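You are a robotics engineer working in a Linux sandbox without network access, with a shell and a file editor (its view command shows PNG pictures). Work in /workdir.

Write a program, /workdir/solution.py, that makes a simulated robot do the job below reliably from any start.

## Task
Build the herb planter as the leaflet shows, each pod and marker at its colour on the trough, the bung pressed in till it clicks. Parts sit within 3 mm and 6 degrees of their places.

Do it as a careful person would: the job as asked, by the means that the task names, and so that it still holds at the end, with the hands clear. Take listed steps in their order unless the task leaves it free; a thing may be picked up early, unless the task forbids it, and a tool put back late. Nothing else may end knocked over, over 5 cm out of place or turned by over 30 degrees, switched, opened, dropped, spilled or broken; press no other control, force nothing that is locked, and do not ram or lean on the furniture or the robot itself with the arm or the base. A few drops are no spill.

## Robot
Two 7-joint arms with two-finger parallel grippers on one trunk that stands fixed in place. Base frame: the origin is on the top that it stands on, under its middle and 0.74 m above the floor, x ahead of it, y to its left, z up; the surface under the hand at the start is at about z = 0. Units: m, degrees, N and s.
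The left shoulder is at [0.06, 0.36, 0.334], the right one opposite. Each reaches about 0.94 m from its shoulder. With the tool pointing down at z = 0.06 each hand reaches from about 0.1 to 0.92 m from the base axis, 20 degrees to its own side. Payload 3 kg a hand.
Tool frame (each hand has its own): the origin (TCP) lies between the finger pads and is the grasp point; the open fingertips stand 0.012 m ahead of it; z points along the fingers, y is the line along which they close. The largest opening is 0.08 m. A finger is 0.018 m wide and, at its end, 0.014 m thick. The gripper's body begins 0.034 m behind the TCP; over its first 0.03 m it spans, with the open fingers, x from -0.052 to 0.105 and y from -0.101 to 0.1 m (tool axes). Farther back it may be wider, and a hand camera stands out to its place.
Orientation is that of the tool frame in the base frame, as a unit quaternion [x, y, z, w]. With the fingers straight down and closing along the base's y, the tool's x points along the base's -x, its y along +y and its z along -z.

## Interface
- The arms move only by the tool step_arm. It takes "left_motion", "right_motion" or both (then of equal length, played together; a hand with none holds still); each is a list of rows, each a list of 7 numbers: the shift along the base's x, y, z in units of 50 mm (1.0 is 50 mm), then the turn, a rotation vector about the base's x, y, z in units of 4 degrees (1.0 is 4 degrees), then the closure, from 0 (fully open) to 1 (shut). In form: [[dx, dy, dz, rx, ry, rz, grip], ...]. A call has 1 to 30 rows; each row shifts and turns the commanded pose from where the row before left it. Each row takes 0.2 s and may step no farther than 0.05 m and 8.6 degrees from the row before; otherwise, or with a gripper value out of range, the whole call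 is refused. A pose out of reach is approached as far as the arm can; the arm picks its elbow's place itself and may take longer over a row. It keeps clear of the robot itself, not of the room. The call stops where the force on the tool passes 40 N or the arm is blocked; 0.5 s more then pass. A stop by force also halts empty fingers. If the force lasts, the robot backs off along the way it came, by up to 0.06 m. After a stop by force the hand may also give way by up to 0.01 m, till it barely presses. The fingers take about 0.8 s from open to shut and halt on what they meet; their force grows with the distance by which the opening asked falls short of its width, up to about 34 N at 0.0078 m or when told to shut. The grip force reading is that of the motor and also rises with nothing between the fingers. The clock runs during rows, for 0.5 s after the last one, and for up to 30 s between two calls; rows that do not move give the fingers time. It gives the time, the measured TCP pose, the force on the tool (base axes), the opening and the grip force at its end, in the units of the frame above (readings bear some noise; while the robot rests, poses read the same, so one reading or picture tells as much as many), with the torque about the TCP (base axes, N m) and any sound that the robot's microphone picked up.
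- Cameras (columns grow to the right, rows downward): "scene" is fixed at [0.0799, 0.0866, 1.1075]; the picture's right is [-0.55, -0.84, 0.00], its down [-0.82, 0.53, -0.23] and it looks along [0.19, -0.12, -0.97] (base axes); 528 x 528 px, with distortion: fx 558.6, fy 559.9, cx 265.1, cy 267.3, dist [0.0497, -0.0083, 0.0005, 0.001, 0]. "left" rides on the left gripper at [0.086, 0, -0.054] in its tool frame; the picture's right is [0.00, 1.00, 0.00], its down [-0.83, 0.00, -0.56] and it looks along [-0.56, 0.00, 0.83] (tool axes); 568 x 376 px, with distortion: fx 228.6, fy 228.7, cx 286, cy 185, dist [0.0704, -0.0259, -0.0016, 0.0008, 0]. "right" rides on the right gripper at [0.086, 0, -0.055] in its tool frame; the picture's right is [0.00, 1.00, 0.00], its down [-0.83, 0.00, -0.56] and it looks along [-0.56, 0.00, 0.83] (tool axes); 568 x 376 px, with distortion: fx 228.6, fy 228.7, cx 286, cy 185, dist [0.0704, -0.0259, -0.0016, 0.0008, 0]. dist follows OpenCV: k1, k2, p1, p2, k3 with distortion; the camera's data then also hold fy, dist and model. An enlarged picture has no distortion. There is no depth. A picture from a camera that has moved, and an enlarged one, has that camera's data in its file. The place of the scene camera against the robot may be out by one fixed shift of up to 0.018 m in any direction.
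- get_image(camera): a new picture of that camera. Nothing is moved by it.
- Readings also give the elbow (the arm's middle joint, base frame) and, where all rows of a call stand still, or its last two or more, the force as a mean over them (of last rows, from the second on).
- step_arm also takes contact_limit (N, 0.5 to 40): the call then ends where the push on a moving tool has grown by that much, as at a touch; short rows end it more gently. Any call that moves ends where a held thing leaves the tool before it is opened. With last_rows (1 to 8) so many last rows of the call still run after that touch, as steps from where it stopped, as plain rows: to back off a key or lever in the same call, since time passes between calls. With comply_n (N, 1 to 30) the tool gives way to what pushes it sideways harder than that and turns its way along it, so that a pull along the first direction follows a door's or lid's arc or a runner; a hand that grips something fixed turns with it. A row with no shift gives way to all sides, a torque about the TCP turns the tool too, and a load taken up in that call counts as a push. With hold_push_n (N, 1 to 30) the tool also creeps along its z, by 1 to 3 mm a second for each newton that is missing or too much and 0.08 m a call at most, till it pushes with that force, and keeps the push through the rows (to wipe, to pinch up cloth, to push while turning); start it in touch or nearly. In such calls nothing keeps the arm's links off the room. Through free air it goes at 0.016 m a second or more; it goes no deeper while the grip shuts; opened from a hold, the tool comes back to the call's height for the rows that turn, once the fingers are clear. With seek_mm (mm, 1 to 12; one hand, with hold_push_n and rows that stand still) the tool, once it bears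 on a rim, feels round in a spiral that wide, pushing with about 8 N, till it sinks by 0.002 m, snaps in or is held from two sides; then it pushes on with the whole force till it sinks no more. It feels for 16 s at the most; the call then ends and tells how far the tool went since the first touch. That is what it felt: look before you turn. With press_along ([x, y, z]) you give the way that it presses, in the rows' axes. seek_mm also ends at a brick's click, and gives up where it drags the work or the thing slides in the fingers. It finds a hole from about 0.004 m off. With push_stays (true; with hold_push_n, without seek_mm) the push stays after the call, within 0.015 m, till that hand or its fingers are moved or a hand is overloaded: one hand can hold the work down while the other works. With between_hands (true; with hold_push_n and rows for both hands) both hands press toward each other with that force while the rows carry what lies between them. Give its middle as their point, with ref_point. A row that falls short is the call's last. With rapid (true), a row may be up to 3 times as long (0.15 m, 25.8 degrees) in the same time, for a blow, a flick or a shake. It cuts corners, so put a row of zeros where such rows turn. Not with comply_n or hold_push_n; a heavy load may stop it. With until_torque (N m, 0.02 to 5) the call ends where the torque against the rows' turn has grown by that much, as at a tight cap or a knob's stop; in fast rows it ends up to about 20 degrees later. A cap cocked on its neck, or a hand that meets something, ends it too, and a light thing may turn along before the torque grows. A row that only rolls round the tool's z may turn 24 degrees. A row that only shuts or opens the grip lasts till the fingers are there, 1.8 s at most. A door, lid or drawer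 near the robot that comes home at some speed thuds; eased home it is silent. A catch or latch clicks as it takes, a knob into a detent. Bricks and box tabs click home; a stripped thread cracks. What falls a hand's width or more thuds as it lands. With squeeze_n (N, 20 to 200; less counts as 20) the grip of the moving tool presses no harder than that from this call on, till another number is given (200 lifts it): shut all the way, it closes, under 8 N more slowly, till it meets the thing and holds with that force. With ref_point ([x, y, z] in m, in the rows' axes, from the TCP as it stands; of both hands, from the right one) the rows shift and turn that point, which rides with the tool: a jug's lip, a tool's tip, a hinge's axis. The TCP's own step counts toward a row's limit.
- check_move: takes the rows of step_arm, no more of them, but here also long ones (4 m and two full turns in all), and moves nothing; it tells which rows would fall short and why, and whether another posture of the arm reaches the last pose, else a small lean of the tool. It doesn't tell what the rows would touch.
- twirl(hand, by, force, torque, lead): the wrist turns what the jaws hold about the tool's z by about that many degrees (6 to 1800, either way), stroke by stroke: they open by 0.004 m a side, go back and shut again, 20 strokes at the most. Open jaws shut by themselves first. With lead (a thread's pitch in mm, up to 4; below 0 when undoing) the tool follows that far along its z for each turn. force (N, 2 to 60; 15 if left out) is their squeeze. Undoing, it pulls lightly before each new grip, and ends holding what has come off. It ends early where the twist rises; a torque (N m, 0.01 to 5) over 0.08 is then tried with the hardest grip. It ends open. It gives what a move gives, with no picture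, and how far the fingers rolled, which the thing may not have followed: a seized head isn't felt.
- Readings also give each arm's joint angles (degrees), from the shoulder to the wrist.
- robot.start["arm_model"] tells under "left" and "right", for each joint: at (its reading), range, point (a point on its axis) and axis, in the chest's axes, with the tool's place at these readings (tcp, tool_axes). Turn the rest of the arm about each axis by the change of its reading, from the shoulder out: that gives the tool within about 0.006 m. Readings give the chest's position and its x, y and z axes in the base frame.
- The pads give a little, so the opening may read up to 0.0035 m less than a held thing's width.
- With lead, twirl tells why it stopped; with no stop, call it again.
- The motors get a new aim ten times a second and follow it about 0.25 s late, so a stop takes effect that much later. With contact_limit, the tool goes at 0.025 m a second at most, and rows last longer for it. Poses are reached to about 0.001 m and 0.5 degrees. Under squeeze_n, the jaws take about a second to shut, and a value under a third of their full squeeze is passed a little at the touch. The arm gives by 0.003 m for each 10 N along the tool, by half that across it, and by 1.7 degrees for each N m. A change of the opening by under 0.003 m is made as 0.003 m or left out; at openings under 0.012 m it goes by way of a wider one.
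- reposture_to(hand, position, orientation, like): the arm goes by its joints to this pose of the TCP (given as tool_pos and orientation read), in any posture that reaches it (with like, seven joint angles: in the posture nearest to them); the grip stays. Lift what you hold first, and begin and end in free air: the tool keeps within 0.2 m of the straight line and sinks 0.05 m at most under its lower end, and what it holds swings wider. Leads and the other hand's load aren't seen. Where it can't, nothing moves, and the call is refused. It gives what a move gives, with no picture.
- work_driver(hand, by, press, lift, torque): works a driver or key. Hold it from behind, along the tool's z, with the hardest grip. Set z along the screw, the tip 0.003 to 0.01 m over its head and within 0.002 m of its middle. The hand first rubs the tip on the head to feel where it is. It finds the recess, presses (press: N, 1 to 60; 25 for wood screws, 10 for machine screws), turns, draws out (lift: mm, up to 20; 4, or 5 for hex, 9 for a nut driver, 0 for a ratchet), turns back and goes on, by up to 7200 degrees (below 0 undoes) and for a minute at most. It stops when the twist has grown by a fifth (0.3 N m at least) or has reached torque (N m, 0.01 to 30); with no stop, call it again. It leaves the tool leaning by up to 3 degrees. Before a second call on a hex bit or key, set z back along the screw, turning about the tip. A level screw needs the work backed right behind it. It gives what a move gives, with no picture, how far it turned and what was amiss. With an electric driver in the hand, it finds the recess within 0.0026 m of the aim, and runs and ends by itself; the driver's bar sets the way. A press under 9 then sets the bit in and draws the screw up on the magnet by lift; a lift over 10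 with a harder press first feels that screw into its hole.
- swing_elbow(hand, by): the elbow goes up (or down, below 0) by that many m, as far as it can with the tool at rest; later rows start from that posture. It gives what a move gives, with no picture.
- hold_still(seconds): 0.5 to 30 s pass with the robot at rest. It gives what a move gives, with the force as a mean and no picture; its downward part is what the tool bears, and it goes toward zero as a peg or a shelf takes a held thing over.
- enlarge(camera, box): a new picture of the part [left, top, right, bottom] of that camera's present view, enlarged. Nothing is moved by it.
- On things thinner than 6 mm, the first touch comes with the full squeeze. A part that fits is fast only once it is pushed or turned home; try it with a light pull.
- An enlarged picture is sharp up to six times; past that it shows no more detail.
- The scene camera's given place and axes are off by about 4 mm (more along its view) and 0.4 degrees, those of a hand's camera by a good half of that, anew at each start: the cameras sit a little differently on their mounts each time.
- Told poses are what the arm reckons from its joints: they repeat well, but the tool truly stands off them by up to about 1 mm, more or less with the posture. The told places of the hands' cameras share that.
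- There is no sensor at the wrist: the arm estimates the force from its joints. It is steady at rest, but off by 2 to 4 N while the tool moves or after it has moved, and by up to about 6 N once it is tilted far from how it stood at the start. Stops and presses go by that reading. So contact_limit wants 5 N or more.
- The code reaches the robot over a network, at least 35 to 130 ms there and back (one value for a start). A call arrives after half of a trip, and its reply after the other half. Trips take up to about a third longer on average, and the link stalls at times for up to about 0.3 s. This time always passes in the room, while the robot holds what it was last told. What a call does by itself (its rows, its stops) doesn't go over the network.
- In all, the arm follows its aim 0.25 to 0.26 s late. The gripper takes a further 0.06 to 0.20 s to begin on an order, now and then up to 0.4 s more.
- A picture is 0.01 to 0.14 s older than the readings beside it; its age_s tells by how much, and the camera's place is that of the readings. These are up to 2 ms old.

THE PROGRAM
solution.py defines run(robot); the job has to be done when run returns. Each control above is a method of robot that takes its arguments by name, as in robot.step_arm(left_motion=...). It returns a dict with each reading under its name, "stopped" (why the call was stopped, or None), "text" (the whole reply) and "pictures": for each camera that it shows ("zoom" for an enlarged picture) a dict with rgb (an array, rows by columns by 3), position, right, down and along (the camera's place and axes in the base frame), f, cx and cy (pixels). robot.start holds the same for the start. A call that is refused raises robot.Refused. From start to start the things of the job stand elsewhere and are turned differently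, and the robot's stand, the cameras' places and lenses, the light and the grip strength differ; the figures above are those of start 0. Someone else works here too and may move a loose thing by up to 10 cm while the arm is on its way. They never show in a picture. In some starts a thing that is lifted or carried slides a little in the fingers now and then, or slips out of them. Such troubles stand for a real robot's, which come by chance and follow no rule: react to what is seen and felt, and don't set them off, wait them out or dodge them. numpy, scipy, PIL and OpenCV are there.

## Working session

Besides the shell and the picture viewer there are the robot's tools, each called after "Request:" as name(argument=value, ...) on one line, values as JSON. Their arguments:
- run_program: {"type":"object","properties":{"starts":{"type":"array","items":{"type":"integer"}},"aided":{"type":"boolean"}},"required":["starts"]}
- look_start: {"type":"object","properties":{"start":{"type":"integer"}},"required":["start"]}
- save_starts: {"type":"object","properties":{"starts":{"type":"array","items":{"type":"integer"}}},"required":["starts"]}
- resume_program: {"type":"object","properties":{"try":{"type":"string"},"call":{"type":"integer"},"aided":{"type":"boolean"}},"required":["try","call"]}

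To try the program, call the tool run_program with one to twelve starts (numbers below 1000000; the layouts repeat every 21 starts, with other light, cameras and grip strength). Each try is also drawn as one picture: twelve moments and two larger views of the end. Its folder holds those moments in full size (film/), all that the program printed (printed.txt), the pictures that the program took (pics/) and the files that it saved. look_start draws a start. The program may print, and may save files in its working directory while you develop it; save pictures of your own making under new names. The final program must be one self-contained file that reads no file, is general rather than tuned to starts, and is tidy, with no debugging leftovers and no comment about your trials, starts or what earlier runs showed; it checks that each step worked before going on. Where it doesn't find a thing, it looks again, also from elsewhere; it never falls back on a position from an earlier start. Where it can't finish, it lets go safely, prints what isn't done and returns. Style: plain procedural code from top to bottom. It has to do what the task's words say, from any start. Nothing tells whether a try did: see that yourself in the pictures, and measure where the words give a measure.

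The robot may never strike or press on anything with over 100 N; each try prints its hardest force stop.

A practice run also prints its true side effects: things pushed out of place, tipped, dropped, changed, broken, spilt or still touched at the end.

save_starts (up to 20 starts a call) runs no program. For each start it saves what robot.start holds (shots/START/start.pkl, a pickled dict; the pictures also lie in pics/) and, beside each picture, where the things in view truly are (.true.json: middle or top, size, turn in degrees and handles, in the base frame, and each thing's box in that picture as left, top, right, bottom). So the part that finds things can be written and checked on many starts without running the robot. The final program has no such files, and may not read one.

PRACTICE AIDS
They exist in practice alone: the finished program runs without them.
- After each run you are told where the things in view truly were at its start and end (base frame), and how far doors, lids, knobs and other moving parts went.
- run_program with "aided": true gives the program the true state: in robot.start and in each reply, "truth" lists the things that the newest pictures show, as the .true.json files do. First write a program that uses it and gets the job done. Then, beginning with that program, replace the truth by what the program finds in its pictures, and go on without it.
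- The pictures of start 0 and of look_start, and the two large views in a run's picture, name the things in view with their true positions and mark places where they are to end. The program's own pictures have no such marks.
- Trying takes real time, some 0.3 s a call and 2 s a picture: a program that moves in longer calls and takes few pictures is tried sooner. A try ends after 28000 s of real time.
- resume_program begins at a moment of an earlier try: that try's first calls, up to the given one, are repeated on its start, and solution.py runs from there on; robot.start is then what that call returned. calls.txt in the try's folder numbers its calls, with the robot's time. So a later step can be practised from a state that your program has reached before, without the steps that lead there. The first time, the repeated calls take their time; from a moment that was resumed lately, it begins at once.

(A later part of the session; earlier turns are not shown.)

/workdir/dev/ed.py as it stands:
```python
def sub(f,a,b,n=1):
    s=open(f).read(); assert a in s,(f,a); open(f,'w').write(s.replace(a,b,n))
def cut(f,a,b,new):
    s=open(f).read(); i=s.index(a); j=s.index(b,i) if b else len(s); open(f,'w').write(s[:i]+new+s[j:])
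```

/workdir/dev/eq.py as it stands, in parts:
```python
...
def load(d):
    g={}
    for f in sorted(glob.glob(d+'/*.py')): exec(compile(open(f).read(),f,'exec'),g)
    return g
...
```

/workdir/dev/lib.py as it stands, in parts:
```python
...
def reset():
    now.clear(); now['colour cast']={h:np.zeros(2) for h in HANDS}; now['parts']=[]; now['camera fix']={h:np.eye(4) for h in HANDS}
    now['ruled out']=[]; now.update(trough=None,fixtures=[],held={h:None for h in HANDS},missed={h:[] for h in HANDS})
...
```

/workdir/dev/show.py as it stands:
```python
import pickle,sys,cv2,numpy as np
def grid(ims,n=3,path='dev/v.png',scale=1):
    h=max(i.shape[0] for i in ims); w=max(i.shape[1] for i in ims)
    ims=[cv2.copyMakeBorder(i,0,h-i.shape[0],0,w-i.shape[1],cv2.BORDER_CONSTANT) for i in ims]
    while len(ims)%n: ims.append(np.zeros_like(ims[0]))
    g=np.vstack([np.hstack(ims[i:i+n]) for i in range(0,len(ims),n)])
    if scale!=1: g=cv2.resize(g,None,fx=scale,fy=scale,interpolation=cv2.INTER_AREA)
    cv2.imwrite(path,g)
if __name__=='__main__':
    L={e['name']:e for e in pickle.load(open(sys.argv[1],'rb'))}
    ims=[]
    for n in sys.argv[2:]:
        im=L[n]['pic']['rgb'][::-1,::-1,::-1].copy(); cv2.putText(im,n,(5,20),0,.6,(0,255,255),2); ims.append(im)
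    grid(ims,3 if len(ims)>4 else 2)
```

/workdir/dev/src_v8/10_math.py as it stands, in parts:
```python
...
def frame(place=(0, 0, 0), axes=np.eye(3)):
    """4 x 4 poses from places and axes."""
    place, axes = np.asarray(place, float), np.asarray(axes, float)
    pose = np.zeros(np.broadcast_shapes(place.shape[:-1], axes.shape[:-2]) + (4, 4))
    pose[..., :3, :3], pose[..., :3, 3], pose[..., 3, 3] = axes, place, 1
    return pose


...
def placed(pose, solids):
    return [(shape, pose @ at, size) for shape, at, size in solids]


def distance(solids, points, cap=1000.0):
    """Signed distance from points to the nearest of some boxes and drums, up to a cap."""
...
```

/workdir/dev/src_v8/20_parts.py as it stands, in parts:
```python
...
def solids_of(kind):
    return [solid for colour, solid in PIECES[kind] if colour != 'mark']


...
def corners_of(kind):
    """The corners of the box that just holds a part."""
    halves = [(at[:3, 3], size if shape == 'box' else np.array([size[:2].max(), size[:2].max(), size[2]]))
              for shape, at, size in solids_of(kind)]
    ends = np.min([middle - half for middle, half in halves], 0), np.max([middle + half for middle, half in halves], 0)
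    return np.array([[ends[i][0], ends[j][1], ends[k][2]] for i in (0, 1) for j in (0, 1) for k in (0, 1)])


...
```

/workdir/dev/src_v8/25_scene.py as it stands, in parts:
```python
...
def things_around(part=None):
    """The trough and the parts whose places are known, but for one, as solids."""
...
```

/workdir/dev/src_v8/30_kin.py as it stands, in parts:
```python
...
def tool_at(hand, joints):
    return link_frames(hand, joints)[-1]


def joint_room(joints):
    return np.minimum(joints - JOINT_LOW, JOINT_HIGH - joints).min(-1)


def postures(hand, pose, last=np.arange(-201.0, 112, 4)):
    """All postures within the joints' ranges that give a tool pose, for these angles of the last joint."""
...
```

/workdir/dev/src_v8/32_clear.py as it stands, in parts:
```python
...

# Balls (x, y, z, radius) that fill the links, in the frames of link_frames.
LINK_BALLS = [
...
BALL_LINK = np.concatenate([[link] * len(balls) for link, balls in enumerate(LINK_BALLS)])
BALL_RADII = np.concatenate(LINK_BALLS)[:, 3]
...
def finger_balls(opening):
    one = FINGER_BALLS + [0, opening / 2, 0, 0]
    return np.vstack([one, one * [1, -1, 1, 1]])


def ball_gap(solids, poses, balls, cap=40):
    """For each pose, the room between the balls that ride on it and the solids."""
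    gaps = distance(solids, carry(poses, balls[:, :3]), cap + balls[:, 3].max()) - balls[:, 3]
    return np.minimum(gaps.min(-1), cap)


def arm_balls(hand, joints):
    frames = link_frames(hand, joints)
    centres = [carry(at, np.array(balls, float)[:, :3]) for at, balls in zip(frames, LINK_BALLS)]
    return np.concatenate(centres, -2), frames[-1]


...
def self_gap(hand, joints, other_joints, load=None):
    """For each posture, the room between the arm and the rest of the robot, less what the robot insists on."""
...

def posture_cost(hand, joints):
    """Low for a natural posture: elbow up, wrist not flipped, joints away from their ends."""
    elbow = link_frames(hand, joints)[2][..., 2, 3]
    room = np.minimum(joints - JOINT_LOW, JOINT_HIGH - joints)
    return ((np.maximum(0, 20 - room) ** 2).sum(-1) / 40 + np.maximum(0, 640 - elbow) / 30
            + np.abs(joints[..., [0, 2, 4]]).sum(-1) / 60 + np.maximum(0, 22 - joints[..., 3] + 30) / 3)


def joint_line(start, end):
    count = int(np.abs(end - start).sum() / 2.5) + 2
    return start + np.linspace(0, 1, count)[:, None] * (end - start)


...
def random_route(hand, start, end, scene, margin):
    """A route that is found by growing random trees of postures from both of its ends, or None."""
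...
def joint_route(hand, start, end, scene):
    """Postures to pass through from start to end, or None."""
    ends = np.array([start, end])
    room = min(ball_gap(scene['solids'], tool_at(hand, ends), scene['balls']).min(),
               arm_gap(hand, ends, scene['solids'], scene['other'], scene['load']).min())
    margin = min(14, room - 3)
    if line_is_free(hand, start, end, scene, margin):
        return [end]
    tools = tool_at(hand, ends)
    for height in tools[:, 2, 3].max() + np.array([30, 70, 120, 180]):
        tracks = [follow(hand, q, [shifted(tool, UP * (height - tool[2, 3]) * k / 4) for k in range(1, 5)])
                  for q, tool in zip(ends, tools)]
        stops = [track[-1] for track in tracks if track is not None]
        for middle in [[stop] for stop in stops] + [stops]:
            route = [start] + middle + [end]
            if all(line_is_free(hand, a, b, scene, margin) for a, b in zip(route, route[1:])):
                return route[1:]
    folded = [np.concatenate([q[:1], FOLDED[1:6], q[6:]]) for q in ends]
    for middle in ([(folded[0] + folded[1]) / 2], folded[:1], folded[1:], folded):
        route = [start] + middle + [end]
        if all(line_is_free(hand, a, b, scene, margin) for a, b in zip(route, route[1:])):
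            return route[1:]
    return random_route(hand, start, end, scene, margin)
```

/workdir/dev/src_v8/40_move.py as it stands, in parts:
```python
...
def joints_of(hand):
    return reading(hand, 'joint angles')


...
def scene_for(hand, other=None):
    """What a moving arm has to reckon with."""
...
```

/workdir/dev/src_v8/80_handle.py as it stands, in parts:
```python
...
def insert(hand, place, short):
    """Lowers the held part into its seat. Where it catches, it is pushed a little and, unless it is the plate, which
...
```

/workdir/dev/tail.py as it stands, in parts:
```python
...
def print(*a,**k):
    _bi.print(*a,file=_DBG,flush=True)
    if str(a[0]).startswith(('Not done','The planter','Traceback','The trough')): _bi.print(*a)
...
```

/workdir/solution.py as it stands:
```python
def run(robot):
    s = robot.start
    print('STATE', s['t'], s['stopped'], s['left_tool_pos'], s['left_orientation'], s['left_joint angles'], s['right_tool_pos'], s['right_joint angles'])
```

```bash
cd /workdir && cp dev/final_v8.py solution.py && md5sum solution.py && cat src/25_scene.py && cat src/30_kin.py
```

```text
bb626a836627fd1302a5b3ae1753c503  solution.py
# ---------------------------------------------------------------- what stands where

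# What is known at the moment: the robot's last readings, the hands' state and the things' poses.
now = {}

# The robot's own fixed parts, the table, and the space below, beyond and above that travelling arms stay out of.
BODY = ([box([-160, -35, 90], [82, 35, 150]), drum(52, 0, 100), box([-400, -35, 100], [30, 35, 450]),
         box([-400, -50, 450], [-40, 50, 1100])]
        + [solid for y in (-360, 360) for solid in (drum(78, 0, 145, 60, y), box([-100, y - 92, 0], [76, y + 92, 14]))])
TABLE = box([-400, -1200, -100], [1000, 1200, 0])
FENCE = [box([100, -700, 0], [700, 500, 76]), box([790, -1200, 0], [1300, 1200, 1500]),
         box([-400, -1200, 920], [1300, 1200, 1500])]

# Room left for the kit and the leaflet until they have been seen. The leaflet is always the last of the fixtures.
UNSEEN = [box([140, -600, 0], [520, 400, 110]), box([320, 80, 0], [460, 400, 185]),
          box([520, -450, 0], [800, 300, 200]), box([570, -450, 0], [800, 300, 320])]


class Setback(Exception):
    """Something did not go as planned, and the step has to be tried afresh."""


def things_around(part=None):
    """The trough and the parts whose places are known, but for one, as solids."""
    solids = [] if now['trough'] is None else placed(now['trough'], TROUGH_WALLS)
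    for other in now['parts']:
        if other is not part and other['pose'] is not None:
            solids += placed(other['pose'], solids_of(other['kind']))
    return solids


def leaflet_solids():
    return now['fixtures'][-1:]


def solids_around(part=None):
    return [TABLE] + BODY + now['fixtures'] + things_around(part)


def lost_parts():
    return [part for part in now['parts'] if part['pose'] is None]


def haunts():
    """The columns of space in which the lost parts were last seen."""
    clouds = [carry(part['last pose'], corners_of(part['kind'])) for part in lost_parts()
              if part['last pose'] is not None]
    return [box([*(cloud.min(0)[:2] - 5), 0], np.minimum(cloud.max(0) + 5, [1e4, 1e4, 190])) for cloud in clouds]


def box_of(part):
    return carry(part['pose'], corners_of(part['kind']))


def lose(part, why):
    part.update({'last pose': part['pose'], 'pose': None, 'seat': None, 'searches': 0})
    raise Setback('the %s %s' % (part['kind'], why))


def support_gap(part, pose):
    """How far a part in this pose floats over what could bear it; negative where it sinks in. In the opening that
    it was bound for, it can be at any height."""
    if part['bound for']:
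        x, y, z = (pose - seat_pose(part['bound for']))[:3, 3]
        if np.hypot(x, y) < 10 and -4 < z < depth_of(part['kind']) and tilt_of(pose) < 30:
            return 0
    bearers = [TABLE] + BODY + placed(now['mat'], GROUND) + leaflet_solids() + things_around(part)
    cores = [at[:3, 3] for _, at, _ in solids_of(part['kind'])]
    return distance(bearers, carry(pose, np.vstack([surface_of(part['kind']), cores])), 30).min()


def settled(part):
    """The pose in which a part that has been let go comes to rest."""
    kind, pose = part['kind'], part['pose']
    tilt = nearest_rest(kind, tilt_of(pose))
    axes = tip_onto(pose[:3, 2], rot(2, heading(pose[:3, 2])) @ rot(1, tilt) @ UP) @ pose[:3, :3]
    rest = frame(carry(pose, middle_of(kind)) - axes @ middle_of(kind), axes)
    return shifted(rest, -UP * support_gap(part, rest))


def seat_pose(step):
    return now['trough'] @ frame([*step['place'], SEAT_HEIGHTS[family(step['kind'])][0]])


def sits_at(step, pose):
    """Whether a part in this pose has both of its ends at a step's seat, as nearly as the cameras can tell."""
    kind, on_seat = step['kind'], inverse(seat_pose(step)) @ pose
    ends = np.outer([0, 1], [0, 0, corners_of(kind)[-1, 2]]) if is_round(kind) else corners_of(kind)
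    misses = [np.linalg.norm(carry(on_seat, ends @ rot(2, half_turn)) - ends, axis=1) for half_turn in (0, 180)]
    return tilt_of(on_seat) < 5 and any(miss.mean() < 3.5 and miss.max() < 6 for miss in misses)


def load_balls(kind, in_hand):
    points = carry(in_hand, surface_of(kind, 11.0))
    return np.hstack([points, np.full((len(points), 1), 2.0)])


def set_trough(pose):
    """Notes the trough's pose; the parts that sit on it go along."""
    for part in now['parts']:
        if part['seat'] is not None:
            part['pose'] = pose @ inverse(now['trough']) @ part['pose']
    now['trough'] = pose
# ---------------------------------------------------------------- the arms' kinematics

HANDS = ('left', 'right')
OTHER = {'left': 'right', 'right': 'left'}
SHOULDER = {'left': np.array([60.0, 360.0, 334.0]), 'right': np.array([60.0, -360.0, 334.0])}
SIGNS = {'left': np.array([-1, 1, -1, 1, -1, 1, -1]), 'right': np.ones(7)}
JOINT_LOW = np.array([-164.0, -99, -164, 6, -164, -33, -209])
JOINT_HIGH = np.array([164.0, 99, 164, 174, 164, 179, 119])
REST = np.array([30.0, -25, -80, 110, 0, 105, -30])
FOLDED = np.array([0.0, -30, 0, 115, 0, 95, -30])
UPPER_ARM = np.array([82.5, 0, 316])
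FOREARM = np.array([-82.5, 0, 384])
WRIST_TO_TCP = np.array([-88, 0, 207.1])


def link_frames(hand, joints):
    """Poses of the shoulder, upper arm, elbow, forearm, wrist and tool."""
    q = np.moveaxis(np.asarray(joints, float) * SIGNS[hand], -1, 0)
    shoulder = frame(SHOULDER[hand], rot(2, q[0]))
    upper = shoulder @ frame(axes=rot(1, q[1]) @ rot(2, q[2]))
    elbow = upper @ frame(UPPER_ARM, rot(1, q[3]))
    fore = elbow @ frame(FOREARM, rot(2, q[4]))
    wrist = fore @ frame(axes=rot(1, q[5]))
    return [shoulder, upper, elbow, fore, wrist, wrist @ frame(WRIST_TO_TCP, rot(2, q[6]))]


def tool_at(hand, joints):
    return link_frames(hand, joints)[-1]


def joint_room(joints):
    return np.minimum(joints - JOINT_LOW, JOINT_HIGH - joints).min(-1)


def postures(hand, pose, last=np.arange(-201.0, 112, 4)):
    """All postures within the joints' ranges that give a tool pose, for these angles of the last joint."""
    q7 = np.asarray(last, float) * SIGNS[hand][6]
    axes = pose[:3, :3] @ rot(2, -q7)
    back = SHOULDER[hand] - (pose[:3, 3] - axes @ WRIST_TO_TCP)
    a, b = np.linalg.norm(UPPER_ARM), np.linalg.norm(FOREARM)
    bend = ((back ** 2).sum(1) - a * a - b * b) / (2 * a * b)
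    q4 = np.degrees(np.arccos(np.clip(bend, -1, 1))) + angle(UPPER_ARM, FOREARM)
    in_elbow = -rot(1, -q4) @ UPPER_ARM - FOREARM
    in_wrist = np.einsum('nji,nj->ni', axes, back)
    sine = -in_wrist[:, 1] / in_elbow[:, 0]
    valid = (np.abs(bend) < 1) & (np.abs(sine) < 1)
    found = []
    first = np.degrees(np.arcsin(np.clip(sine, -1, 1)))
    for q5 in (first, wrapped(180 - first)):
        q6 = np.degrees(np.arctan2(np.cos(np.radians(q5)) * in_elbow[:, 0], in_elbow[:, 2])
                        - np.arctan2(in_wrist[:, 0], in_wrist[:, 2]))
        m = axes @ rot(1, -q6) @ rot(2, -q5) @ rot(1, -q4)
        for side in (1, -1):
            q1 = np.degrees(np.arctan2(side * m[:, 1, 2], side * m[:, 0, 2]))
            q2 = side * np.degrees(np.arccos(np.clip(m[:, 2, 2], -1, 1)))
            q3 = np.degrees(np.arctan2(side * m[:, 2, 1], -side * m[:, 2, 0]))
            found.append(np.stack([q1, q2, q3, q4, q5, wrapped(q6), q7], 1)[valid] * SIGNS[hand])
    found = np.concatenate(found)
    return found[joint_room(found) > 0]


def follow(hand, joints, poses):
    """The postures that small joint steps lead to along some tool poses, or None where they can't."""
    q, track = np.array(joints, float), []
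    for pose in poses:
        for _ in range(12):
            tools = tool_at(hand, q + np.vstack([np.zeros(7), np.eye(7) * 0.01]))
            miss = np.concatenate([pose[:3, 3] - tools[0, :3, 3], 4 * turn_between(tools[0], pose)])
            if np.linalg.norm(miss) < 0.3:
                break
            spin = tools[1:, :3, :3] @ tools[0, :3, :3].T
            rates = 100 * np.hstack([tools[1:, :3, 3] - tools[0, :3, 3], 4 * np.degrees(spin[:, [2, 0, 1], [1, 2, 0]])])
            free = np.clip(np.minimum(q - JOINT_LOW, JOINT_HIGH - q) / 10, 0.05, 1)[:, None] * rates
            step = free @ np.linalg.solve(rates.T @ free + 0.01 * np.eye(6), miss)
            q = q + step * min(1, 12 / np.abs(step).max())
        else:
            return None
        if joint_room(q) < 1.5:
            return None
        track.append(q)
    return np.array(track)
```

```bash
cd /workdir && cat > dev/t130.py <<'EOF'
exec(open('/workdir/dev/lib.py').read())
reset()
now['trough']=frame([307,-80,MAT_TOP],rot(2,-90))
print(SEAT_HEIGHTS)
import re
print([ (s['kind'],s['place']) for s in STEPS][:14] if 'STEPS' in globals() else None)
sol=placed(now['trough'],TROUGH_WALLS)
for y in (-146,-80,-14): sol+=placed(frame([314,y,108-corners_of('dome')[-1,2]/2]),solids_of('dome'))
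print('dome top',108+corners_of('dome')[-1,2]/2)
Q={471:[74.7,24.7,7.5,128.1,-26.3,8.3,39.9],474:[49.9,-41.5,-23.3,139.6,18.6,61.7,38.9],475:[53.3,9.6,1.0,136.4,-37.3,64.8,28.8],476:[60.6,34.8,3.7,96.1,-30.4,67.3,-20.3],477:[60,37.8,5.7,91.4,-30.6,67.5,-26.9],480:[60.1,41,7.2,86.1,-30.5,68.4,-32.7],486:[39.0,52.2,33.5,88.8,-29.1,23.8,-190.4]}
R=np.array([10.1,61.2,139.0,160.5,-32.3,100.2,-170.5])
balls=np.vstack([PALM_BALLS,finger_balls(27)])
for k,q in Q.items():
    q=np.array([q]); T=tool_at('left',q)
    print(k,T[0,:3,3],'hand-things',ball_gap(sol,T,balls,200),'hand-body',ball_gap(BODY+FENCE,T,balls,200),'self',self_gap('left',q,R),self_gap('left',q,REST))
ks=list(Q)
for a,b in zip(ks,ks[1:]):
    J=joint_line(np.array(Q[a]),np.array(Q[b]))
    print(a,b,ball_gap(sol,tool_at('left',J),balls,200).min())
EOF
OMP_NUM_THREADS=1 python3 dev/t130.py
```

```text
{'plate': (66, 72.0), 'basket': (35, 81), 'pod': (39, 90), 'dome': (81, 102), 'marker': (56, 72.0), 'bung': (64, 72.0), 'tube': (18, 72.0), 'float': (18, 102), 'post': (18, 72.0), 'bar': (176, 188)}
None
dome top 134.5
471 [ 111.86 -240.61  116.32] hand-things [82.26] hand-body [18.37] self [-8.49] [-8.49]
474 [401.28 140.42 485.99] hand-things [200.] hand-body [200.] self [70.] [70.]
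475 [373.92  78.09 153.54] hand-things [0.94] hand-body [45.44] self [70.] [70.]
476 [ 402.88 -168.27  147.25] hand-things [25.26] hand-body [53.39] self [15.35] [70.]
477 [ 400.9  -195.    144.73] hand-things [33.49] hand-body [51.94] self [8.19] [70.]
480 [ 396.96 -221.87  143.68] hand-things [45.16] hand-body [51.78] self [1.88] [70.]
486 [ 346.44 -360.19  129.32] hand-things [81.65] hand-body [40.4] self [35.97] [70.]
471 474 74.7404556274414
474 475 0.9445037841796875
475 476 -8.749383568763733
476 477 25.25851058959961
477 480 33.48628616333008
480 486 18.298595428466797
```

```bash
cd /workdir && cat src/90_run.py; sed -n 220,330p src/70_plan.py
```

```text
# ---------------------------------------------------------------- the job

MOST_GOES = 16


def steps_for(herbs):
    """The leaflet's steps in their order: the kind of part and its place on the trough."""
    pots = [(k * PITCH, 8) for k in (-1, 0, 1)]
    steps = [('plate', (0, 8)),
             *[('basket', pot) for pot in pots],
             *[(herb + ' pod', pot) for herb, pot in zip(herbs, pots)],
             *[('dome', pot) for pot in pots],
             *[(herb + ' marker', (pot[0], -39)) for herb, pot in zip(herbs, pots)],
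             ('bung', (-121, -30)), ('tube', (121, -30)), ('float', (121, -30)),
             *[('post', place) for place in POST_PLACES],
             ('bar', (0, 8))]
    return [{'kind': kind, 'place': place, 'spare': False, 'goes': 0} for kind, place in steps]


def parts_for(step):
    """The loose parts that could serve a step, after a search for any that have gone missing."""
    for part in lost_parts():
        if part['pose'] is None and not part['searches']:
            search(part)
    parts = [part for part in now['parts'] if part['kind'] == step['kind'] and part['seat'] is None]
    if all(part['pose'] is None for part in parts) and parts[0]['searches'] < 3:
        search(parts[0])
    if all(part['pose'] is None for part in parts):
        raise Setback('the %s is nowhere to be seen' % step['kind'])
    return [part for part in parts if part['pose'] is not None]


def move_part(plan):
    """Takes a part and puts it at its goal; if that fails three times, it is set down."""
    part, hand, step = plan['part'], plan['hand'], plan['goal']['step']
    take(plan)
    for _ in range(3):
        if now['held'][hand]:
            attempt(put, hand, seat_goal(part, step) if step else plan['goal'])
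    if now['held'][hand]:
        set_down(hand)


def bring_part(step):
    """Makes one move toward having a part at a step's seat, unless one has already fallen into place."""
    parts = parts_for(step)
    for part in parts:
        if sits_at(step, part['pose']):
            part.update(seat=step, checked=False)
            return
    plan = plan_step(step, parts)
    if plan is None:
        lose(parts[0], 'cannot be taken as it seems to lie')
    move_part(plan)


def parts_at(step):
    return [part for part in now['parts'] if part['seat'] is step]


def try_step(step):
    """One go at a step: brings a part if its seat is empty, and checks the one that is there."""
    if not parts_at(step):
        bring_part(step)
    for part in parts_at(step):
        if part['kind'] != 'bung':
            confirm(part)
        elif not any(attempt(press_home, part, push) or has_clicked() for push in BUNG_PUSHES):
            lose(part, 'does not go home')
        part['checked'] = True


def build(steps):
    """Works on the first step that is not done, until none is left or one has had too many goes; gives those left."""
    while True:
        left = [step for step in steps if not any(part['checked'] for part in parts_at(step))]
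        if not left or left[0]['goes'] == MOST_GOES:
            return left
        left[0]['goes'] += 1
        attempt(try_step, left[0])


def finish(left):
    """Frees and parks the hands, and tells what is left to do."""
    for hand in HANDS:
        if now['held'][hand]:
            attempt(set_down, hand)
        rise(hand)
        travel(hand, REST)
    print('Not done: %s.' % ', '.join(step['kind'] for step in left) if left else 'The planter is built.')


def begin(robot):
    now.clear()
    now.update({'robot': robot, 'trough': None, 'fixtures': UNSEEN, 'lens': robot.start['pictures'], 'heard': '',
                'missed': {hand: [] for hand in HANDS}, 'closure': dict.fromkeys(HANDS, 0),
                'held': dict.fromkeys(HANDS), 'tool offset': dict.fromkeys(HANDS, np.zeros(3))})
    now['parts'] = [{'kind': step['kind'], 'pose': None, 'last pose': None, 'seat': None, 'checked': False,
                     'bound for': None, 'has stuck': False, 'searches': 1, 'shifts': 0} for step in steps_for(HERBS)]
    note(robot.start)
    now['aim'] = {hand: tool_of(hand) for hand in HANDS}


def run(robot):
    begin(robot)
    travel('right', REST)
    herbs = survey() or survey()
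    if herbs is None:
        print('The trough or its labels could not be made out.')
    finish(build(steps_for(herbs)) if herbs else steps_for(HERBS))
def spot_goal(part, tilt):
    """Free spots as a goal, with a part resting there at a tilt or, if it is squat, so near it that it settles."""
    kind, poses, costs = part['kind'], [], []
    offs = [0] if span_of(kind) > 70 else [0, -10, 10, 24] if tilt else [0, 10]
    yaws, options = range(0, 360, 30), []
    for spot in free_spots(part, 4):
        alike = is_round(kind) and tilt % 180 == 0 and handiness(part, tilt, 0, spot)
        options += [(alike or handiness(part, tilt, yaw, spot), yaw, spot) for yaw in yaws]
    for cost, yaw, spot in sorted(options, key=lambda option: option[0])[:24]:
        for off in [off for off in offs if nearest_rest(kind, tilt + off) == tilt]:
            for spin in (90, 270) if is_round(kind) and tilt + off else (0,):
                poses.append(resting(kind, tilt + off, yaw, spot) @ frame(axes=rot(2, spin)))
                costs.append(cost + abs(off) / 4)
    return {'step': None, 'poses': np.reshape(poses, (-1, 4, 4)), 'costs': np.array(costs),
            'watch': middle_of(kind)[None]}


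def resting_goals(part, tilt):
    """Where a part can be left for a while at a tilt. A marker stands only in a hole; those of the posts are free."""
    if family(part['kind']) == 'marker' and not tilt:
        return [seat_goal(part, {'kind': part['kind'], 'place': place, 'spare': True}) for place in POST_PLACES]
    return [spot_goal(part, tilt)]


def plan_to_spot(part):
    """A move after which a part lies better: nearer to upright, or in a roomier place. The more often it has been
    shifted, the less another move is worth that leaves its tilt as it is."""
    kind, tilt_now = part['kind'], tilt_of(part['pose'])
    goals = [(tilt, goal) for tilt in RESTS[family(kind)] if tilt < tilt_now + 12 for goal in resting_goals(part, tilt)]
    plans = [(tilt, plan_move(part, goal)) for tilt, goal in goals]
    if is_round(kind) and not any(plan for _, plan in plans):
        plans = [(tilt, plan_move(part, goal, tight_holds(part))) for tilt, goal in goals[-1:]]
    plans = [(tilt, dict(plan, cost=plan['cost'] + 15 * part['shifts'] * (tilt > tilt_now - 12)))
             for tilt, plan in plans if plan]
    return min(plans, key=lambda entry: entry[1]['cost'] + entry[0] / 4)[1] if plans else None


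def plan_to_clear(part, step):
    """A move that takes away the loose neighbour which keeps the hands from a part."""
    loose = [other for other in now['parts']
             if other is not part and other['pose'] is not None and other['seat'] is None]
    for other in sorted(loose, key=lambda other: np.linalg.norm((other['pose'] - part['pose'])[:2, 3]))[:4]:
        pose, other['pose'] = other['pose'], None
        helps = plan_move(part, seat_goal(part, step)) or plan_to_spot(part)
        other['pose'] = pose
        plan = helps and plan_to_spot(other)
        if plan:
            return plan
    return None


def plan_step(step, parts):
    """The next move for a step: of one of these parts to its seat, or, where that is hard, one that prepares for it."""
    parts, best = sorted(parts, key=lambda part: -part['pose'][0, 3]), None
    for part in parts:
        if best is None or best['cost'] > EASY:
            best = cheapest([best, plan_move(part, seat_goal(part, step))])
    if best is None or best['cost'] > HARD:
        best = cheapest([best] + [plan_to_spot(part) for part in parts])
    return best or cheapest(plan_to_clear(part, step) for part in parts)
```

```bash
cd /workdir && grep -n "def distance" -A28 src/*.py | cut -d- -f3- | head -50; cat dev/ed.py; cat dev/build.sh; cat dev/tail.py; grep -n "line_is_free\|random_route\|joint_route\|arm_gap(" src/*.py | cut -c1-150
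```

```text
src/10_math.py:98:def distance(solids, points, cap=1000.0):
    """Signed distance from points to the nearest of some boxes and drums, up to a cap."""
    flat = points.reshape(-1, 3).astype(np.float32)
    best = np.full(len(flat), cap, np.float32)
    columns = np.ascontiguousarray(flat.T)
    low, high = columns.min(1), columns.max(1)
    for shape, at, size in solids:
        reach = np.abs(at[:3, :3]) @ (size if shape == 'box' else [size[:2].max(), size[:2].max(), size[2]]) + cap
        if (at[:3, 3] - reach > high).any() or (at[:3, 3] + reach < low).any():
            continue
        near = np.abs(columns[0] - np.float32(at[0, 3])) < reach[0]
        near &= np.abs(columns[1] - np.float32(at[1, 3])) < reach[1]
        near &= np.abs(columns[2] - np.float32(at[2, 3])) < reach[2]
        index = np.flatnonzero(near)
        x, y, z = at[:3, :3].T @ (columns[:, index] - at[:3, 3:])
        if shape == 'drum':
            over = np.array([np.hypot(x, y) - np.interp(z, [-size[2], size[2]], size[:2]), np.abs(z) - size[2]])
        else:
            over = np.abs([x, y, z]) - size[:, None]
        gap = np.sqrt((np.maximum(over, 0) ** 2).sum(0)) + np.minimum(over.max(0), 0)
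        best[index] = np.minimum(best[index], gap)
    return best.reshape(points.shape[:-1])


def ray_entry(solid, eye, directions):
    """How far rays go before they enter a solid; infinite where they miss it."""
    shape, at, size = solid
    start, way = (eye - at[:3, 3]) @ at[:3, :3], directions @ at[:3, :3] + 1e-12
    one, two = (-size - start) / way, (size - start) / way
def sub(f,a,b,n=1):
    s=open(f).read(); assert a in s,(f,a); open(f,'w').write(s.replace(a,b,n))
def cut(f,a,b,new):
    s=open(f).read(); i=s.index(a); j=s.index(b,i) if b else len(s); open(f,'w').write(s[:i]+new+s[j:])
#!/bin/bash
# usage: build.sh [extra files]  -> solution.py
cd /workdir
python3 - "$@" <<'P'
import glob,sys
s='\n\n'.join(open(f).read() for f in sorted(glob.glob('src/*.py')))
for f in sys.argv[1:]: s+=open(f).read()
open('solution.py','w').write(s)
compile(s,'solution.py','exec'); print(len(s.splitlines()),'lines')
P


# ======== development logging
import pickle as _pk, time as _tm, traceback as _tb
np.set_printoptions(precision=2,suppress=True,linewidth=190)
import builtins as _bi
_DBG=open('debug.txt','w')
def print(*a,**k):
    _bi.print(*a,file=_DBG,flush=True)
    if str(a[0]).startswith(('Not done','The planter','Traceback','The trough')): _bi.print(*a)
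_LOG={'views':[],'fits':[],'events':[]}
_LOUD=[False]; _KEYS=set()
def _t(): return '[%4d %3d]'%(now['readings'].get('t',0),len(_LOG['views']))
def _pv(p): return np.concatenate([p[:3,3],[tilt_of(p),heading(p[:3,0])]])
def _d(a,b): return np.concatenate([(inverse(a)@b)[:3,3],Rotation.from_matrix((inverse(a)@b)[:3,:3]).as_rotvec(degrees=True)])
def _state(): return {k:_pk.loads(_pk.dumps(now.get(k))) for k in ('parts','mat','trough','fixtures','camera fix','colour cast','ruled out')}
def _wrap(name,before=None,after=None):
    f=globals()[name]
    def g(*a,**k):
        c=before(*a,**k) if before else None
        r=f(*a,**k)
        if after: after(r,c,*a,**k)
        return r
    globals()[name]=g
def _photo(v,c,*a):
    v['id']=len(_LOG['views']); _LOG['views'].append({k:x for k,x in v.items() if k not in('rgb','smooth')})
_wrap('photograph',after=_photo)
def _note(r,c,reply):
    s={k:v for k,v in reply.items() if k not in _KEYS and not k.startswith('stopped in')} if _KEYS and 'left_tool_pos' in reply else None
    if not _KEYS: _KEYS.update(reply); _KEYS.update(['stopped','text','pictures','truth','stops so far']+[h+x for h in HANDS for x in ('_mean force'," joints allow a turn about the tool's z of")])
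    if reply.get('stopped') or s: print(_t(),'     stopped:',str(reply.get('stopped')).replace('the force on the tool changed by as much as was asked','touch').split('; the commanded')[0][:160],s or '')
    if 'text' in reply: _LOG['events'].append((len(_LOG['views']),reply['text'],reply.get('truth')))
_wrap('note',after=_note)
def _ev(tag,part,views,**k): _LOG['fits'].append(dict(tag=tag,kind=part['kind'],pose=part['pose'],idx=[p is part for p in now['parts']].index(True),views=[v['id'] for v in views],state=_state(),**k))
def _survey(r,c):
    if now['trough'] is None: return print('survey failed')
    print(_t(),'survey',r,_pv(now['trough']),now['colour cast'],{h:_d(np.eye(4),now['camera fix'][h]) for h in HANDS})
    print('   ',' | '.join('%s %s'%(p['kind'],'LOST' if p['pose'] is None else '%.2f'%p['score']+(' t%d'%tilt_of(p['pose']) if tilt_of(p['pose'])>2 else '')) for p in now['parts'])); _LOG['world']=_state()
_wrap('survey',after=_survey)
_wrap('plan_step',before=lambda s,p:_tm.process_time(),after=lambda r,c,s,p:print(_t(),'== %s: %s cost %.0f lean %.0f yaw %.0f at %s %s (%.0fs)'%(r['part']['kind'],r['hand'],r['cost'],angle(r['tool'][:3,2],-UP),heading(r['tool'][:3,0]),_pv(r['part']['pose']).round(),'' if r['goal']['step'] else 'STAGE',_tm.process_time()-c) if r else '== NO PLAN'))
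def _cred(r,c,views,part,score,pose):
    if r: part['score']=score
_wrap('credible',after=_cred)
_wrap('search',before=lambda p:print(_t(),'search',p['kind'],p['last pose'] is not None and p['last pose'][:3,3]),after=lambda r,c,p:print(_t(),'  found',r and (_pv(p['pose']),'%.2f'%p['score'])))
def _stood(r,c,views,part,score,pose):
    if _LOUD[0]: print(_t(),'   refit %.2f (was %.2f)'%(r[0],part['score']),(r[1]-part['pose'])[:3,3],'tilt %.1f free %.2f/%.1f'%(tilt_of(r[1]),score,tilt_of(pose))); _ev('refit',dict.__call__(part) if 0 else part,views,result=r)
_wrap('grounded',after=_stood)
_r0=refit
def refit(*a):
    _LOUD[0]=True
    try: return _r0(*a)
    finally: _LOUD[0]=False
_wrap('take',after=lambda r,c,plan:print(_t(),'   held %.1f'%plan['part']['width'],_d(inverse(plan['hold']['tool']),plan['part']['in hand'])))
def _lih(r,c,h,views):
    p=now['held'][h]; k=p['kind']; b=np.array([[0,0,0.],[0,0,corners_of(k)[-1,2]]]); d=carry(p['in hand'],b)-carry(c,b)
    print(_t(),'   in hand %.2f bottom %s top %s turn %s'%(_F[-7],d[0],d[1],turn_between(c,p['in hand'])),'SLID' if any(_O[-2:]) else ''); _ev('hand',p,views,prior=c,hand=h)
_wrap('look_in_hand',before=lambda h,v:now['held'][h]['in hand'],after=_lih)
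_wrap('track_trough',before=lambda v,p:now['trough'],after=lambda r,c,v,p:(print(_t(),'   trough %.2f'%_S[0],_d(c,now['trough'])[[0,1,2,5]]),_ev('trough',p,v,result=(0,now['trough']),prior=c)))
def _sink(r,c,h,b):
    p=now['held'][h]; print(_t(),'   sink left %.1f'%r,'F',reading(h,'contact_force'),'off',tool_of(h)[:2,3]-b[:2],'at',carry(inverse(now['trough']),(tool_of(h)@p['in hand'])[:3,3]) if p else '','open %.1f'%opening_of(h))
_wrap('sink',before=lambda h,b:tool_of(h),after=_sink)
def _play(r,c,h,rows,**o):
    if 'hold_push_n' in o or o.get('contact_limit',0)>20: print(_t(),'   push moved',(tool_of(h)-c)[:3,3],'F',reading(h,'contact_force'))
_wrap('play',before=lambda h,*a,**o:tool_of(h),after=_play)
_S=[0]
_F=[]; _O=[0]
_wrap('fit',after=lambda r,c,*a,**k:(_S.__setitem__(0,r[0]),_F.append(r[0])))
_wrap('outdoes',after=lambda r,c,*a:_O.append(r))
_wrap('examine',before=lambda p:(_pv(p['pose']),p['score']),after=lambda r,c,p:print(_t(),'  examine',p['kind'],c[0].round(),'%.2f'%c[1],'->',r and (_pv(p['pose']).round(),'%.2f'%p['score'])))
_wrap('seated_pose',after=lambda r,c,v,p:(print(_t(),'   confirm %.2f'%r[0],_d(p['pose'],r[1]),'' if sits_at(p['seat'],r[1]) else 'OFF'),_ev('confirm',p,v,result=r)))
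_wrap('set_down',before=lambda h:print(_t(),'set down'))
_wrap('regain_trough',before=lambda h:print(_t(),'regain'),after=lambda r,c,h:print(_t(),'  trough now',_pv(now['trough'])))
_run=run
def run(robot):
    try: _run(robot)
    except Exception: _tb.print_exc(); print(_tb.format_exc())
    finally:
        _LOG['end']=_state(); _pk.dump(_LOG,open('log.pkl','wb')); print('cpu %.0f'%_tm.process_time())

_wrap('glide',after=lambda r,c,h,t:print(_t(),'   glide',t[-1][:3,3]))
_wrap('reposture',after=lambda r,c,h,q:(not r or np.abs(q-joints_of(h)).max()>20) and print(_t(),'   reposture',r,q.round(),joints_of(h).round()))
def _save(step):
    s={k:v for k,v in now.items() if k not in('robot','lens')}; s['readings']={k:v for k,v in now['readings'].items() if k not in('pictures','truth','text')}
    s['lens']={h:dict(now['lens'][h],rgb=now['lens'][h]['rgb'].shape) for h in HANDS}
    _LOG.setdefault('saves',[]).append((step,_pk.dumps(s),dict(SEAT_HEIGHTS)))
_wrap('try_step',before=_save)
src/32_clear.py:68:def arm_gap(hand, joints, solids, other_joints, load=None):
src/32_clear.py:88:def line_is_free(hand, start, end, scene, margin):
src/32_clear.py:94:    return arm_gap(hand, joints[::2], scene['solids'], scene['other'], scene['load']).min() >= margin
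src/32_clear.py:97:def random_route(hand, start, end, scene, margin):
src/32_clear.py:106:        if tool_at(hand, aim)[2, 3] > 700 or not line_is_free(hand, branch[-1], aim, scene, margin):
src/32_clear.py:110:            if line_is_free(hand, aim, path[-1], scene, margin):
src/32_clear.py:116:def joint_route(hand, start, end, scene):
src/32_clear.py:120:               arm_gap(hand, ends, scene['solids'], scene['other'], scene['load']).min())
src/32_clear.py:122:    if line_is_free(hand, start, end, scene, margin):
src/32_clear.py:131:            if all(line_is_free(hand, a, b, scene, margin) for a, b in zip(route, route[1:])):
src/32_clear.py:136:        if all(line_is_free(hand, a, b, scene, margin) for a, b in zip(route, route[1:])):
src/32_clear.py:138:    return random_route(hand, start, end, scene, margin)
src/40_move.py:146:    route = joint_route(hand, joints_of(hand), joints, scene)
src/40_move.py:170:    joints = joints[arm_gap(hand, joints, scene['solids'], REST, scene['load']) > 17]
src/70_plan.py:121:    for k in order[arm_gap(hand, joints[order], solids, REST) > 13][:16]:
src/70_plan.py:126:        if track is not None and arm_gap(hand, track, solids, REST).min() > 10:
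```

```bash
cd /workdir && export OMP_NUM_THREADS=1 OPENBLAS_NUM_THREADS=1 && python3 - <<'EOF'
import sys; sys.path.insert(0,'dev')
from ed import *
f='src/32_clear.py'
cut(f,'def arm_gap(','def posture_cost(','''def link_gap(hand, joints, solids):
    """For each posture, the room between the arm's moving links and some solids."""
    moving = BALL_LINK > 0
    return (distance(solids, arm_balls(hand, joints)[0][:, moving], 110) - BALL_RADII[moving]).min(-1)


def arm_gap(hand, joints, solids, other_joints, load=None):
    """For each posture, the room between the arm's links and some solids or the rest of the robot."""
    return np.minimum(link_gap(hand, joints, solids), self_gap(hand, joints, other_joints, load))


''')
cut(f,'def line_is_free(','def random_route(','''def least_room(hand, joints, solids, balls):
    """The least room that an arm, with the balls on its tool, has among some solids in any of these postures."""
    return min(ball_gap(solids, tool_at(hand, joints), balls).min(), link_gap(hand, joints, solids).min())


def with_margins(hand, ends, scene):
    """A scene with the room that a route has to keep: less than usual only from what is near at one of its ends."""
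    groups = {}
    for solid in scene['solids']:
        groups.setdefault(min(MARGIN, least_room(hand, ends, [solid], scene['balls']) - 3), []).append(solid)
    own_margin = min(MARGIN, self_gap(hand, ends, scene['other'], scene['load']).min() - 3)
    return {**scene, 'margins': sorted(groups.items(), reverse=True), 'own margin': own_margin}


def line_is_free(hand, start, end, scene):
    """Whether the arm, with its hand and load, keeps its margins on the way from one posture to another."""
    joints = joint_line(start, end)
    if any(least_room(hand, joints, solids, scene['balls']) < margin for margin, solids in scene['margins']):
        return False
    return self_gap(hand, joints[::2], scene['other'], scene['load']).min() >= scene['own margin']


''')
sub(f,'def random_route(hand, start, end, scene, margin):','def random_route(hand, start, end, scene):')
cut(f,"    room = min(ball_gap(scene['solids'], tool_at(hand, ends)","    if line_is_free(hand, start, end, scene, margin)","    scene = with_margins(hand, ends, scene)\n")
s=open(f).read().replace('scene, margin)','scene)'); open(f,'w').write(s)
sub(f,"# Balls (x, y, z, radius) that fill","MARGIN = 14\n\n# Balls (x, y, z, radius) that fill")
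EOF
grep -n "MARGIN" src/*.py | cut -c1-140; sed -n '/^def random_route/,$p' src/32_clear.py
cat > dev/routes.py <<'EOF'
exec(open('/workdir/dev/lib.py').read())
import re
OLD={}
for _f in sorted(glob.glob('/workdir/dev/src_v8/*.py')): exec(compile(open(_f).read(),_f,'exec'),OLD)
def passes(hand,route,start,scene,things):
    R=[start]+list(route)
    return min(least_room(hand,joint_line(a,b),things,scene['balls']) for a,b in zip(R,R[1:]))
tot=dict(n=0,oldnone=0,newnone=0,old5=0,new5=0,old10=0,new10=0,to=0,tn=0)
for d in sys.argv[1:]:
    L=pickle.load(open(d+'/log.pkl','rb'))
    S=[pickle.loads(s[1]) for s in L['saves']]
    for s0,s1 in zip(S,S[1:]):
        now.clear(); now.update(s1)
        for h in HANDS:
            a=np.array(s0['readings'][h+'_joint angles'],float); b=joints_of(h)
            if np.abs(a-b).max()<5: continue
            for st,en in ((b,REST),(b,a)):
                sc=scene_for(h,other=REST); things=things_around()+now['fixtures']
                if min(least_room(h,np.array([st,en]),things,sc['balls']),99)<17 or np.abs(st-en).max()<5: continue
                t=time.process_time(); ro=OLD['joint_route'](h,st,en,sc); t1=time.process_time(); rn=joint_route(h,st,en,sc); t2=time.process_time()
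                tot['n']+=1; tot['to']+=t1-t; tot['tn']+=t2-t1
                for k,r in (('old',ro),('new',rn)):
                    if r is None: tot[k+'none']+=1; print(d,h,k,'none'); continue
                    g=passes(h,r,st,sc,things); tot[k+'5']+=g<5; tot[k+'10']+=g<10
                    if g<10: print(d,h,k,round(g,1))
print(tot)
EOF
ls -d runs/042_*; timeout 550 python3 dev/routes.py runs/042_start11[2-7] > /tmp/r1.txt 2>&1 & timeout 550 python3 dev/routes.py runs/042_start11[89] runs/042_start12* > /tmp/r2.txt 2>&1; wait; tail -20 /tmp/r1.txt /tmp/r2.txt
```

```text
src/32_clear.py:3:MARGIN = 14
src/32_clear.py:103:        groups.setdefault(min(MARGIN, least_room(hand, ends, [solid], scene['balls']) - 3), []).append(solid)
src/32_clear.py:104:    own_margin = min(MARGIN, self_gap(hand, ends, scene['other'], scene['load']).min() - 3)
def random_route(hand, start, end, scene):
    """A route that is found by growing random trees of postures from both of its ends, or None."""
    chance = np.random.default_rng(0)
    trees = [[[start]], [[end]]]
    for count in range(300):
        tree, far_tree = trees[count % 2], trees[1 - count % 2]
        aim = start + chance.random() * (end - start) + chance.normal(0, 15 + count / 6, 7)
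        aim = np.clip(aim, JOINT_LOW + 8, JOINT_HIGH - 8)
        branch = min(tree, key=lambda path: np.abs(path[-1] - aim).sum())
        if tool_at(hand, aim)[2, 3] > 700 or not line_is_free(hand, branch[-1], aim, scene):
            continue
        tree.append(branch + [aim])
        for path in sorted(far_tree, key=lambda path: np.abs(path[-1] - aim).sum())[:3]:
            if line_is_free(hand, aim, path[-1], scene):
                route = tree[-1] + path[::-1]
                return (route if count % 2 == 0 else route[::-1])[1:]
    return None


def joint_route(hand, start, end, scene):
    """Postures to pass through from start to end, or None."""
    ends = np.array([start, end])
    scene = with_margins(hand, ends, scene)
    if line_is_free(hand, start, end, scene):
        return [end]
    tools = tool_at(hand, ends)
    for height in tools[:, 2, 3].max() + np.array([30, 70, 120, 180]):
        tracks = [follow(hand, q, [shifted(tool, UP * (height - tool[2, 3]) * k / 4) for k in range(1, 5)])
                  for q, tool in zip(ends, tools)]
        stops = [track[-1] for track in tracks if track is not None]
        for middle in [[stop] for stop in stops] + [stops]:
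            route = [start] + middle + [end]
            if all(line_is_free(hand, a, b, scene) for a, b in zip(route, route[1:])):
                return route[1:]
    folded = [np.concatenate([q[:1], FOLDED[1:6], q[6:]]) for q in ends]
    for middle in ([(folded[0] + folded[1]) / 2], folded[:1], folded[1:], folded):
        route = [start] + middle + [end]
        if all(line_is_free(hand, a, b, scene) for a, b in zip(route, route[1:])):
            return route[1:]
    return random_route(hand, start, end, scene)
runs/042_start112
runs/042_start113
runs/042_start114
runs/042_start115
runs/042_start116
runs/042_start117
runs/042_start118
runs/042_start119
runs/042_start120
runs/042_start121
runs/042_start122
runs/042_start123tail: option used in invalid context -- 2
```

```bash
tail -n 20 /tmp/r1.txt; tail -n 20 /tmp/r2.txt
```

```text
{'n': 284, 'oldnone': 0, 'newnone': 0, 'old5': np.int64(0), 'new5': np.int64(0), 'old10': np.int64(0), 'new10': np.int64(0), 'to': 6.999123209000003, 'tn': 13.095487588999974}
{'n': 265, 'oldnone': 0, 'newnone': 0, 'old5': np.int64(0), 'new5': np.int64(0), 'old10': np.int64(0), 'new10': np.int64(0), 'to': 6.442663670999996, 'tn': 12.05499396999999}
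```

```bash
cd /workdir && export OMP_NUM_THREADS=1 OPENBLAS_NUM_THREADS=1 && cat > dev/routes2.py <<'EOF'
exec(open('/workdir/dev/lib.py').read())
OLD={}
for _f in sorted(glob.glob('/workdir/dev/src_v8/*.py')): exec(compile(open(_f).read(),_f,'exec'),OLD)
def passes(hand,route,start,scene,things):
    R=[start]+list(route)
    return min(least_room(hand,joint_line(a,b),things,scene['balls']) for a,b in zip(R,R[1:]))
tot=dict(n=0,oldnone=0,newnone=0,old3=0,new3=0,old10=0,new10=0,to=0,tn=0)
rng=np.random.default_rng(int(sys.argv[1]))
if sys.argv[1]=='1':
    reset(); now['trough']=frame([307,-80,MAT_TOP],rot(2,-90))
    things=placed(now['trough'],TROUGH_WALLS)
    for y in (-146,-80,-14): things+=placed(frame([314,y,81]),solids_of('dome'))
    sc={'solids':[TABLE]+BODY+FENCE+things,'load':None,'other':np.array([10.1,61.2,139.0,160.5,-32.3,100.2,-170.5]),'balls':np.vstack([PALM_BALLS,finger_balls(27)])}
    st=np.array([74.7,24.7,7.5,128.1,-26.3,8.3,39.9])
    for en in ([60.1,41,7.2,86.1,-30.5,68.4,-32.7],[39.0,52.2,33.5,88.8,-29.1,23.8,-190.4],[61,47,10,76,-30,70,-45]):
        for k,f in (('old',OLD['joint_route']),('new',joint_route)):
            r=f('left',st,np.array(en,float),sc); print('130',k,r and (len(r),round(passes('left',r,st,sc,things),1)))
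for d in sys.argv[2:]:
    L=pickle.load(open(d+'/log.pkl','rb'))
    S=[pickle.loads(s[1]) for s in L['saves']]
    now.clear(); now.update(S[13]); things=things_around()+now['fixtures']
    for h in HANDS:
        sc=scene_for(h,other=REST)
        def sample(box_,lo,hi):
            for _ in range(3000):
                T=frame(rng.uniform(*box_),rot(2,rng.uniform(0,360))@rot(1,rng.uniform(0,35))@rot(2,rng.uniform(0,360))@DOWN)
                if ball_gap(sc['solids'],T,sc['balls'])<19: continue
                J=postures(h,T,np.arange(-197.,108,12)); J=J[joint_room(J)>4]
                if not len(J): continue
                J=J[np.argsort(posture_cost(h,J))][:6]; g=self_gap(h,J,REST); ok=(g>lo)&(g<hi)&(link_gap(h,J,things)>17)
                if ok.any(): return J[ok][0]
        for _ in range(10):
            st=sample(([60,-450,90],[220,400,140]),-20,8); en=sample(([240,-450,100],[460,300,170]),14,100)
            if st is None or en is None: continue
            t=time.process_time(); ro=OLD['joint_route'](h,st,en,sc); t1=time.process_time(); rn=joint_route(h,st,en,sc); t2=time.process_time()
            tot['n']+=1; tot['to']+=t1-t; tot['tn']+=t2-t1
            for k,r in (('old',ro),('new',rn)):
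                if r is None: tot[k+'none']+=1; continue
                g=passes(h,r,st,sc,things); tot[k+'3']+=int(g<3); tot[k+'10']+=int(g<10)
print(tot)
EOF
timeout 550 python3 dev/routes2.py 1 runs/042_start11[2-7] > /tmp/r1.txt 2>&1 & timeout 550 python3 dev/routes2.py 2 runs/042_start11[89] runs/042_start12* > /tmp/r2.txt 2>&1; wait; cat /tmp/r1.txt /tmp/r2.txt
```

```text
130 old (2, np.float64(-7.8))
130 new (3, np.float64(40.0))
130 old (2, np.float64(40.0))
130 new (2, np.float64(40.0))
130 old (2, np.float64(-3.4))
130 new (3, np.float64(40.0))
{'n': 120, 'oldnone': 0, 'newnone': 0, 'old3': 30, 'new3': 0, 'old10': 45, 'new10': 0, 'to': 7.4809891630000145, 'tn': 13.002737941999998}
{'n': 120, 'oldnone': 0, 'newnone': 1, 'old3': 26, 'new3': 0, 'old10': 32, 'new10': 0, 'to': 6.966082995999985, 'tn': 15.552194707000005}
```

```bash
cd /workdir && export OMP_NUM_THREADS=1 OPENBLAS_NUM_THREADS=1 && python3 - <<'EOF'
s=open('dev/routes2.py').read()
s=s.replace("if r is None: tot[k+'none']+=1; continue","""if r is None:
                    tot[k+'none']+=1; w=with_margins(h,np.array([st,en]),sc); print(d,h,st.round(),tool_at(h,st)[:3,3],en.round(),tool_at(h,en)[:3,3],[(round(float(m),1),len(x)) for m,x in w['margins']],w['own margin'])
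                    for MARGIN in (10,6): print('  margin',MARGIN,joint_route(h,st,en,sc) is not None)
                    MARGIN=14; continue""").replace('for _ in range(10):','for _ in range(N):').replace("rng=np","N=10 if sys.argv[1]=='2' else 30\nrng=np")
open('dev/routes2.py','w').write(s)
EOF
timeout 550 python3 dev/routes2.py 3 runs/042_start11[2-7] > /tmp/r1.txt 2>&1 & timeout 550 python3 dev/routes2.py 2 runs/042_start11[89] runs/042_start12* > /tmp/r2.txt 2>&1; wait; cat /tmp/r1.txt /tmp/r2.txt
```

```text
runs/042_start112 left [-153.   19. -139.  170. -153.  -27.   79.] [ 87.83 202.66 136.88] [  70.   27.    6.  106.  -16.   64. -149.] [ 240.25 -194.73  153.83] [(14.0, 91)] -21.55218770886593
  margin 10 False
  margin 6 False
runs/042_start112 left [-13. -14. 126. 160. 132. -24.  79.] [126.64 105.37 131.31] [ 70.  48.  -4.  76.   3.  56. -77.] [ 343.29 -327.29  133.44] [(14.0, 90), (7.7, 1)] -8.295661926269531
  margin 10 False
  margin 6 False
runs/042_start112 right [ -51.   21.  114.  170. -153.    3. -137.] [ 66.16 -94.88 124.96] [ 79.  29.  -7. 108.   3.  47.  43.] [244.37 231.78 133.79] [(14.0, 91)] -11.323902185250233
  margin 10 False
  margin 6 True
runs/042_start117 right [ 78.  25.   1. 120.  -2.  28.  67.] [175.2  234.1  118.88] [-39. -89.  96. 169.  74.  71. 103.] [ 339.8  -326.2   145.35] [(14.0, 90), (-25.0, 1)] -11.043705479019735
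  margin 10 False
  margin 6 False
{'n': 360, 'oldnone': 0, 'newnone': 4, 'old3': 56, 'new3': 0, 'old10': 84, 'new10': 0, 'to': 27.506971276000076, 'tn': 56.567430909000066}
runs/042_start120 left [-48. -92.  88. 100. 108.  98.  91.] [ 208.42 -292.9   132.05] [ 36.  -4.   9. 153.  11.  42. -89.] [320.56  84.58 148.11] [(14.0, 89), (7.8, 1), (-80.6, 1)] -19.000831604003906
  margin 10 False
  margin 6 False
{'n': 120, 'oldnone': 0, 'newnone': 1, 'old3': 26, 'new3': 0, 'old10': 32, 'new10': 0, 'to': 6.952656039000009, 'tn': 15.664580086999983}
```

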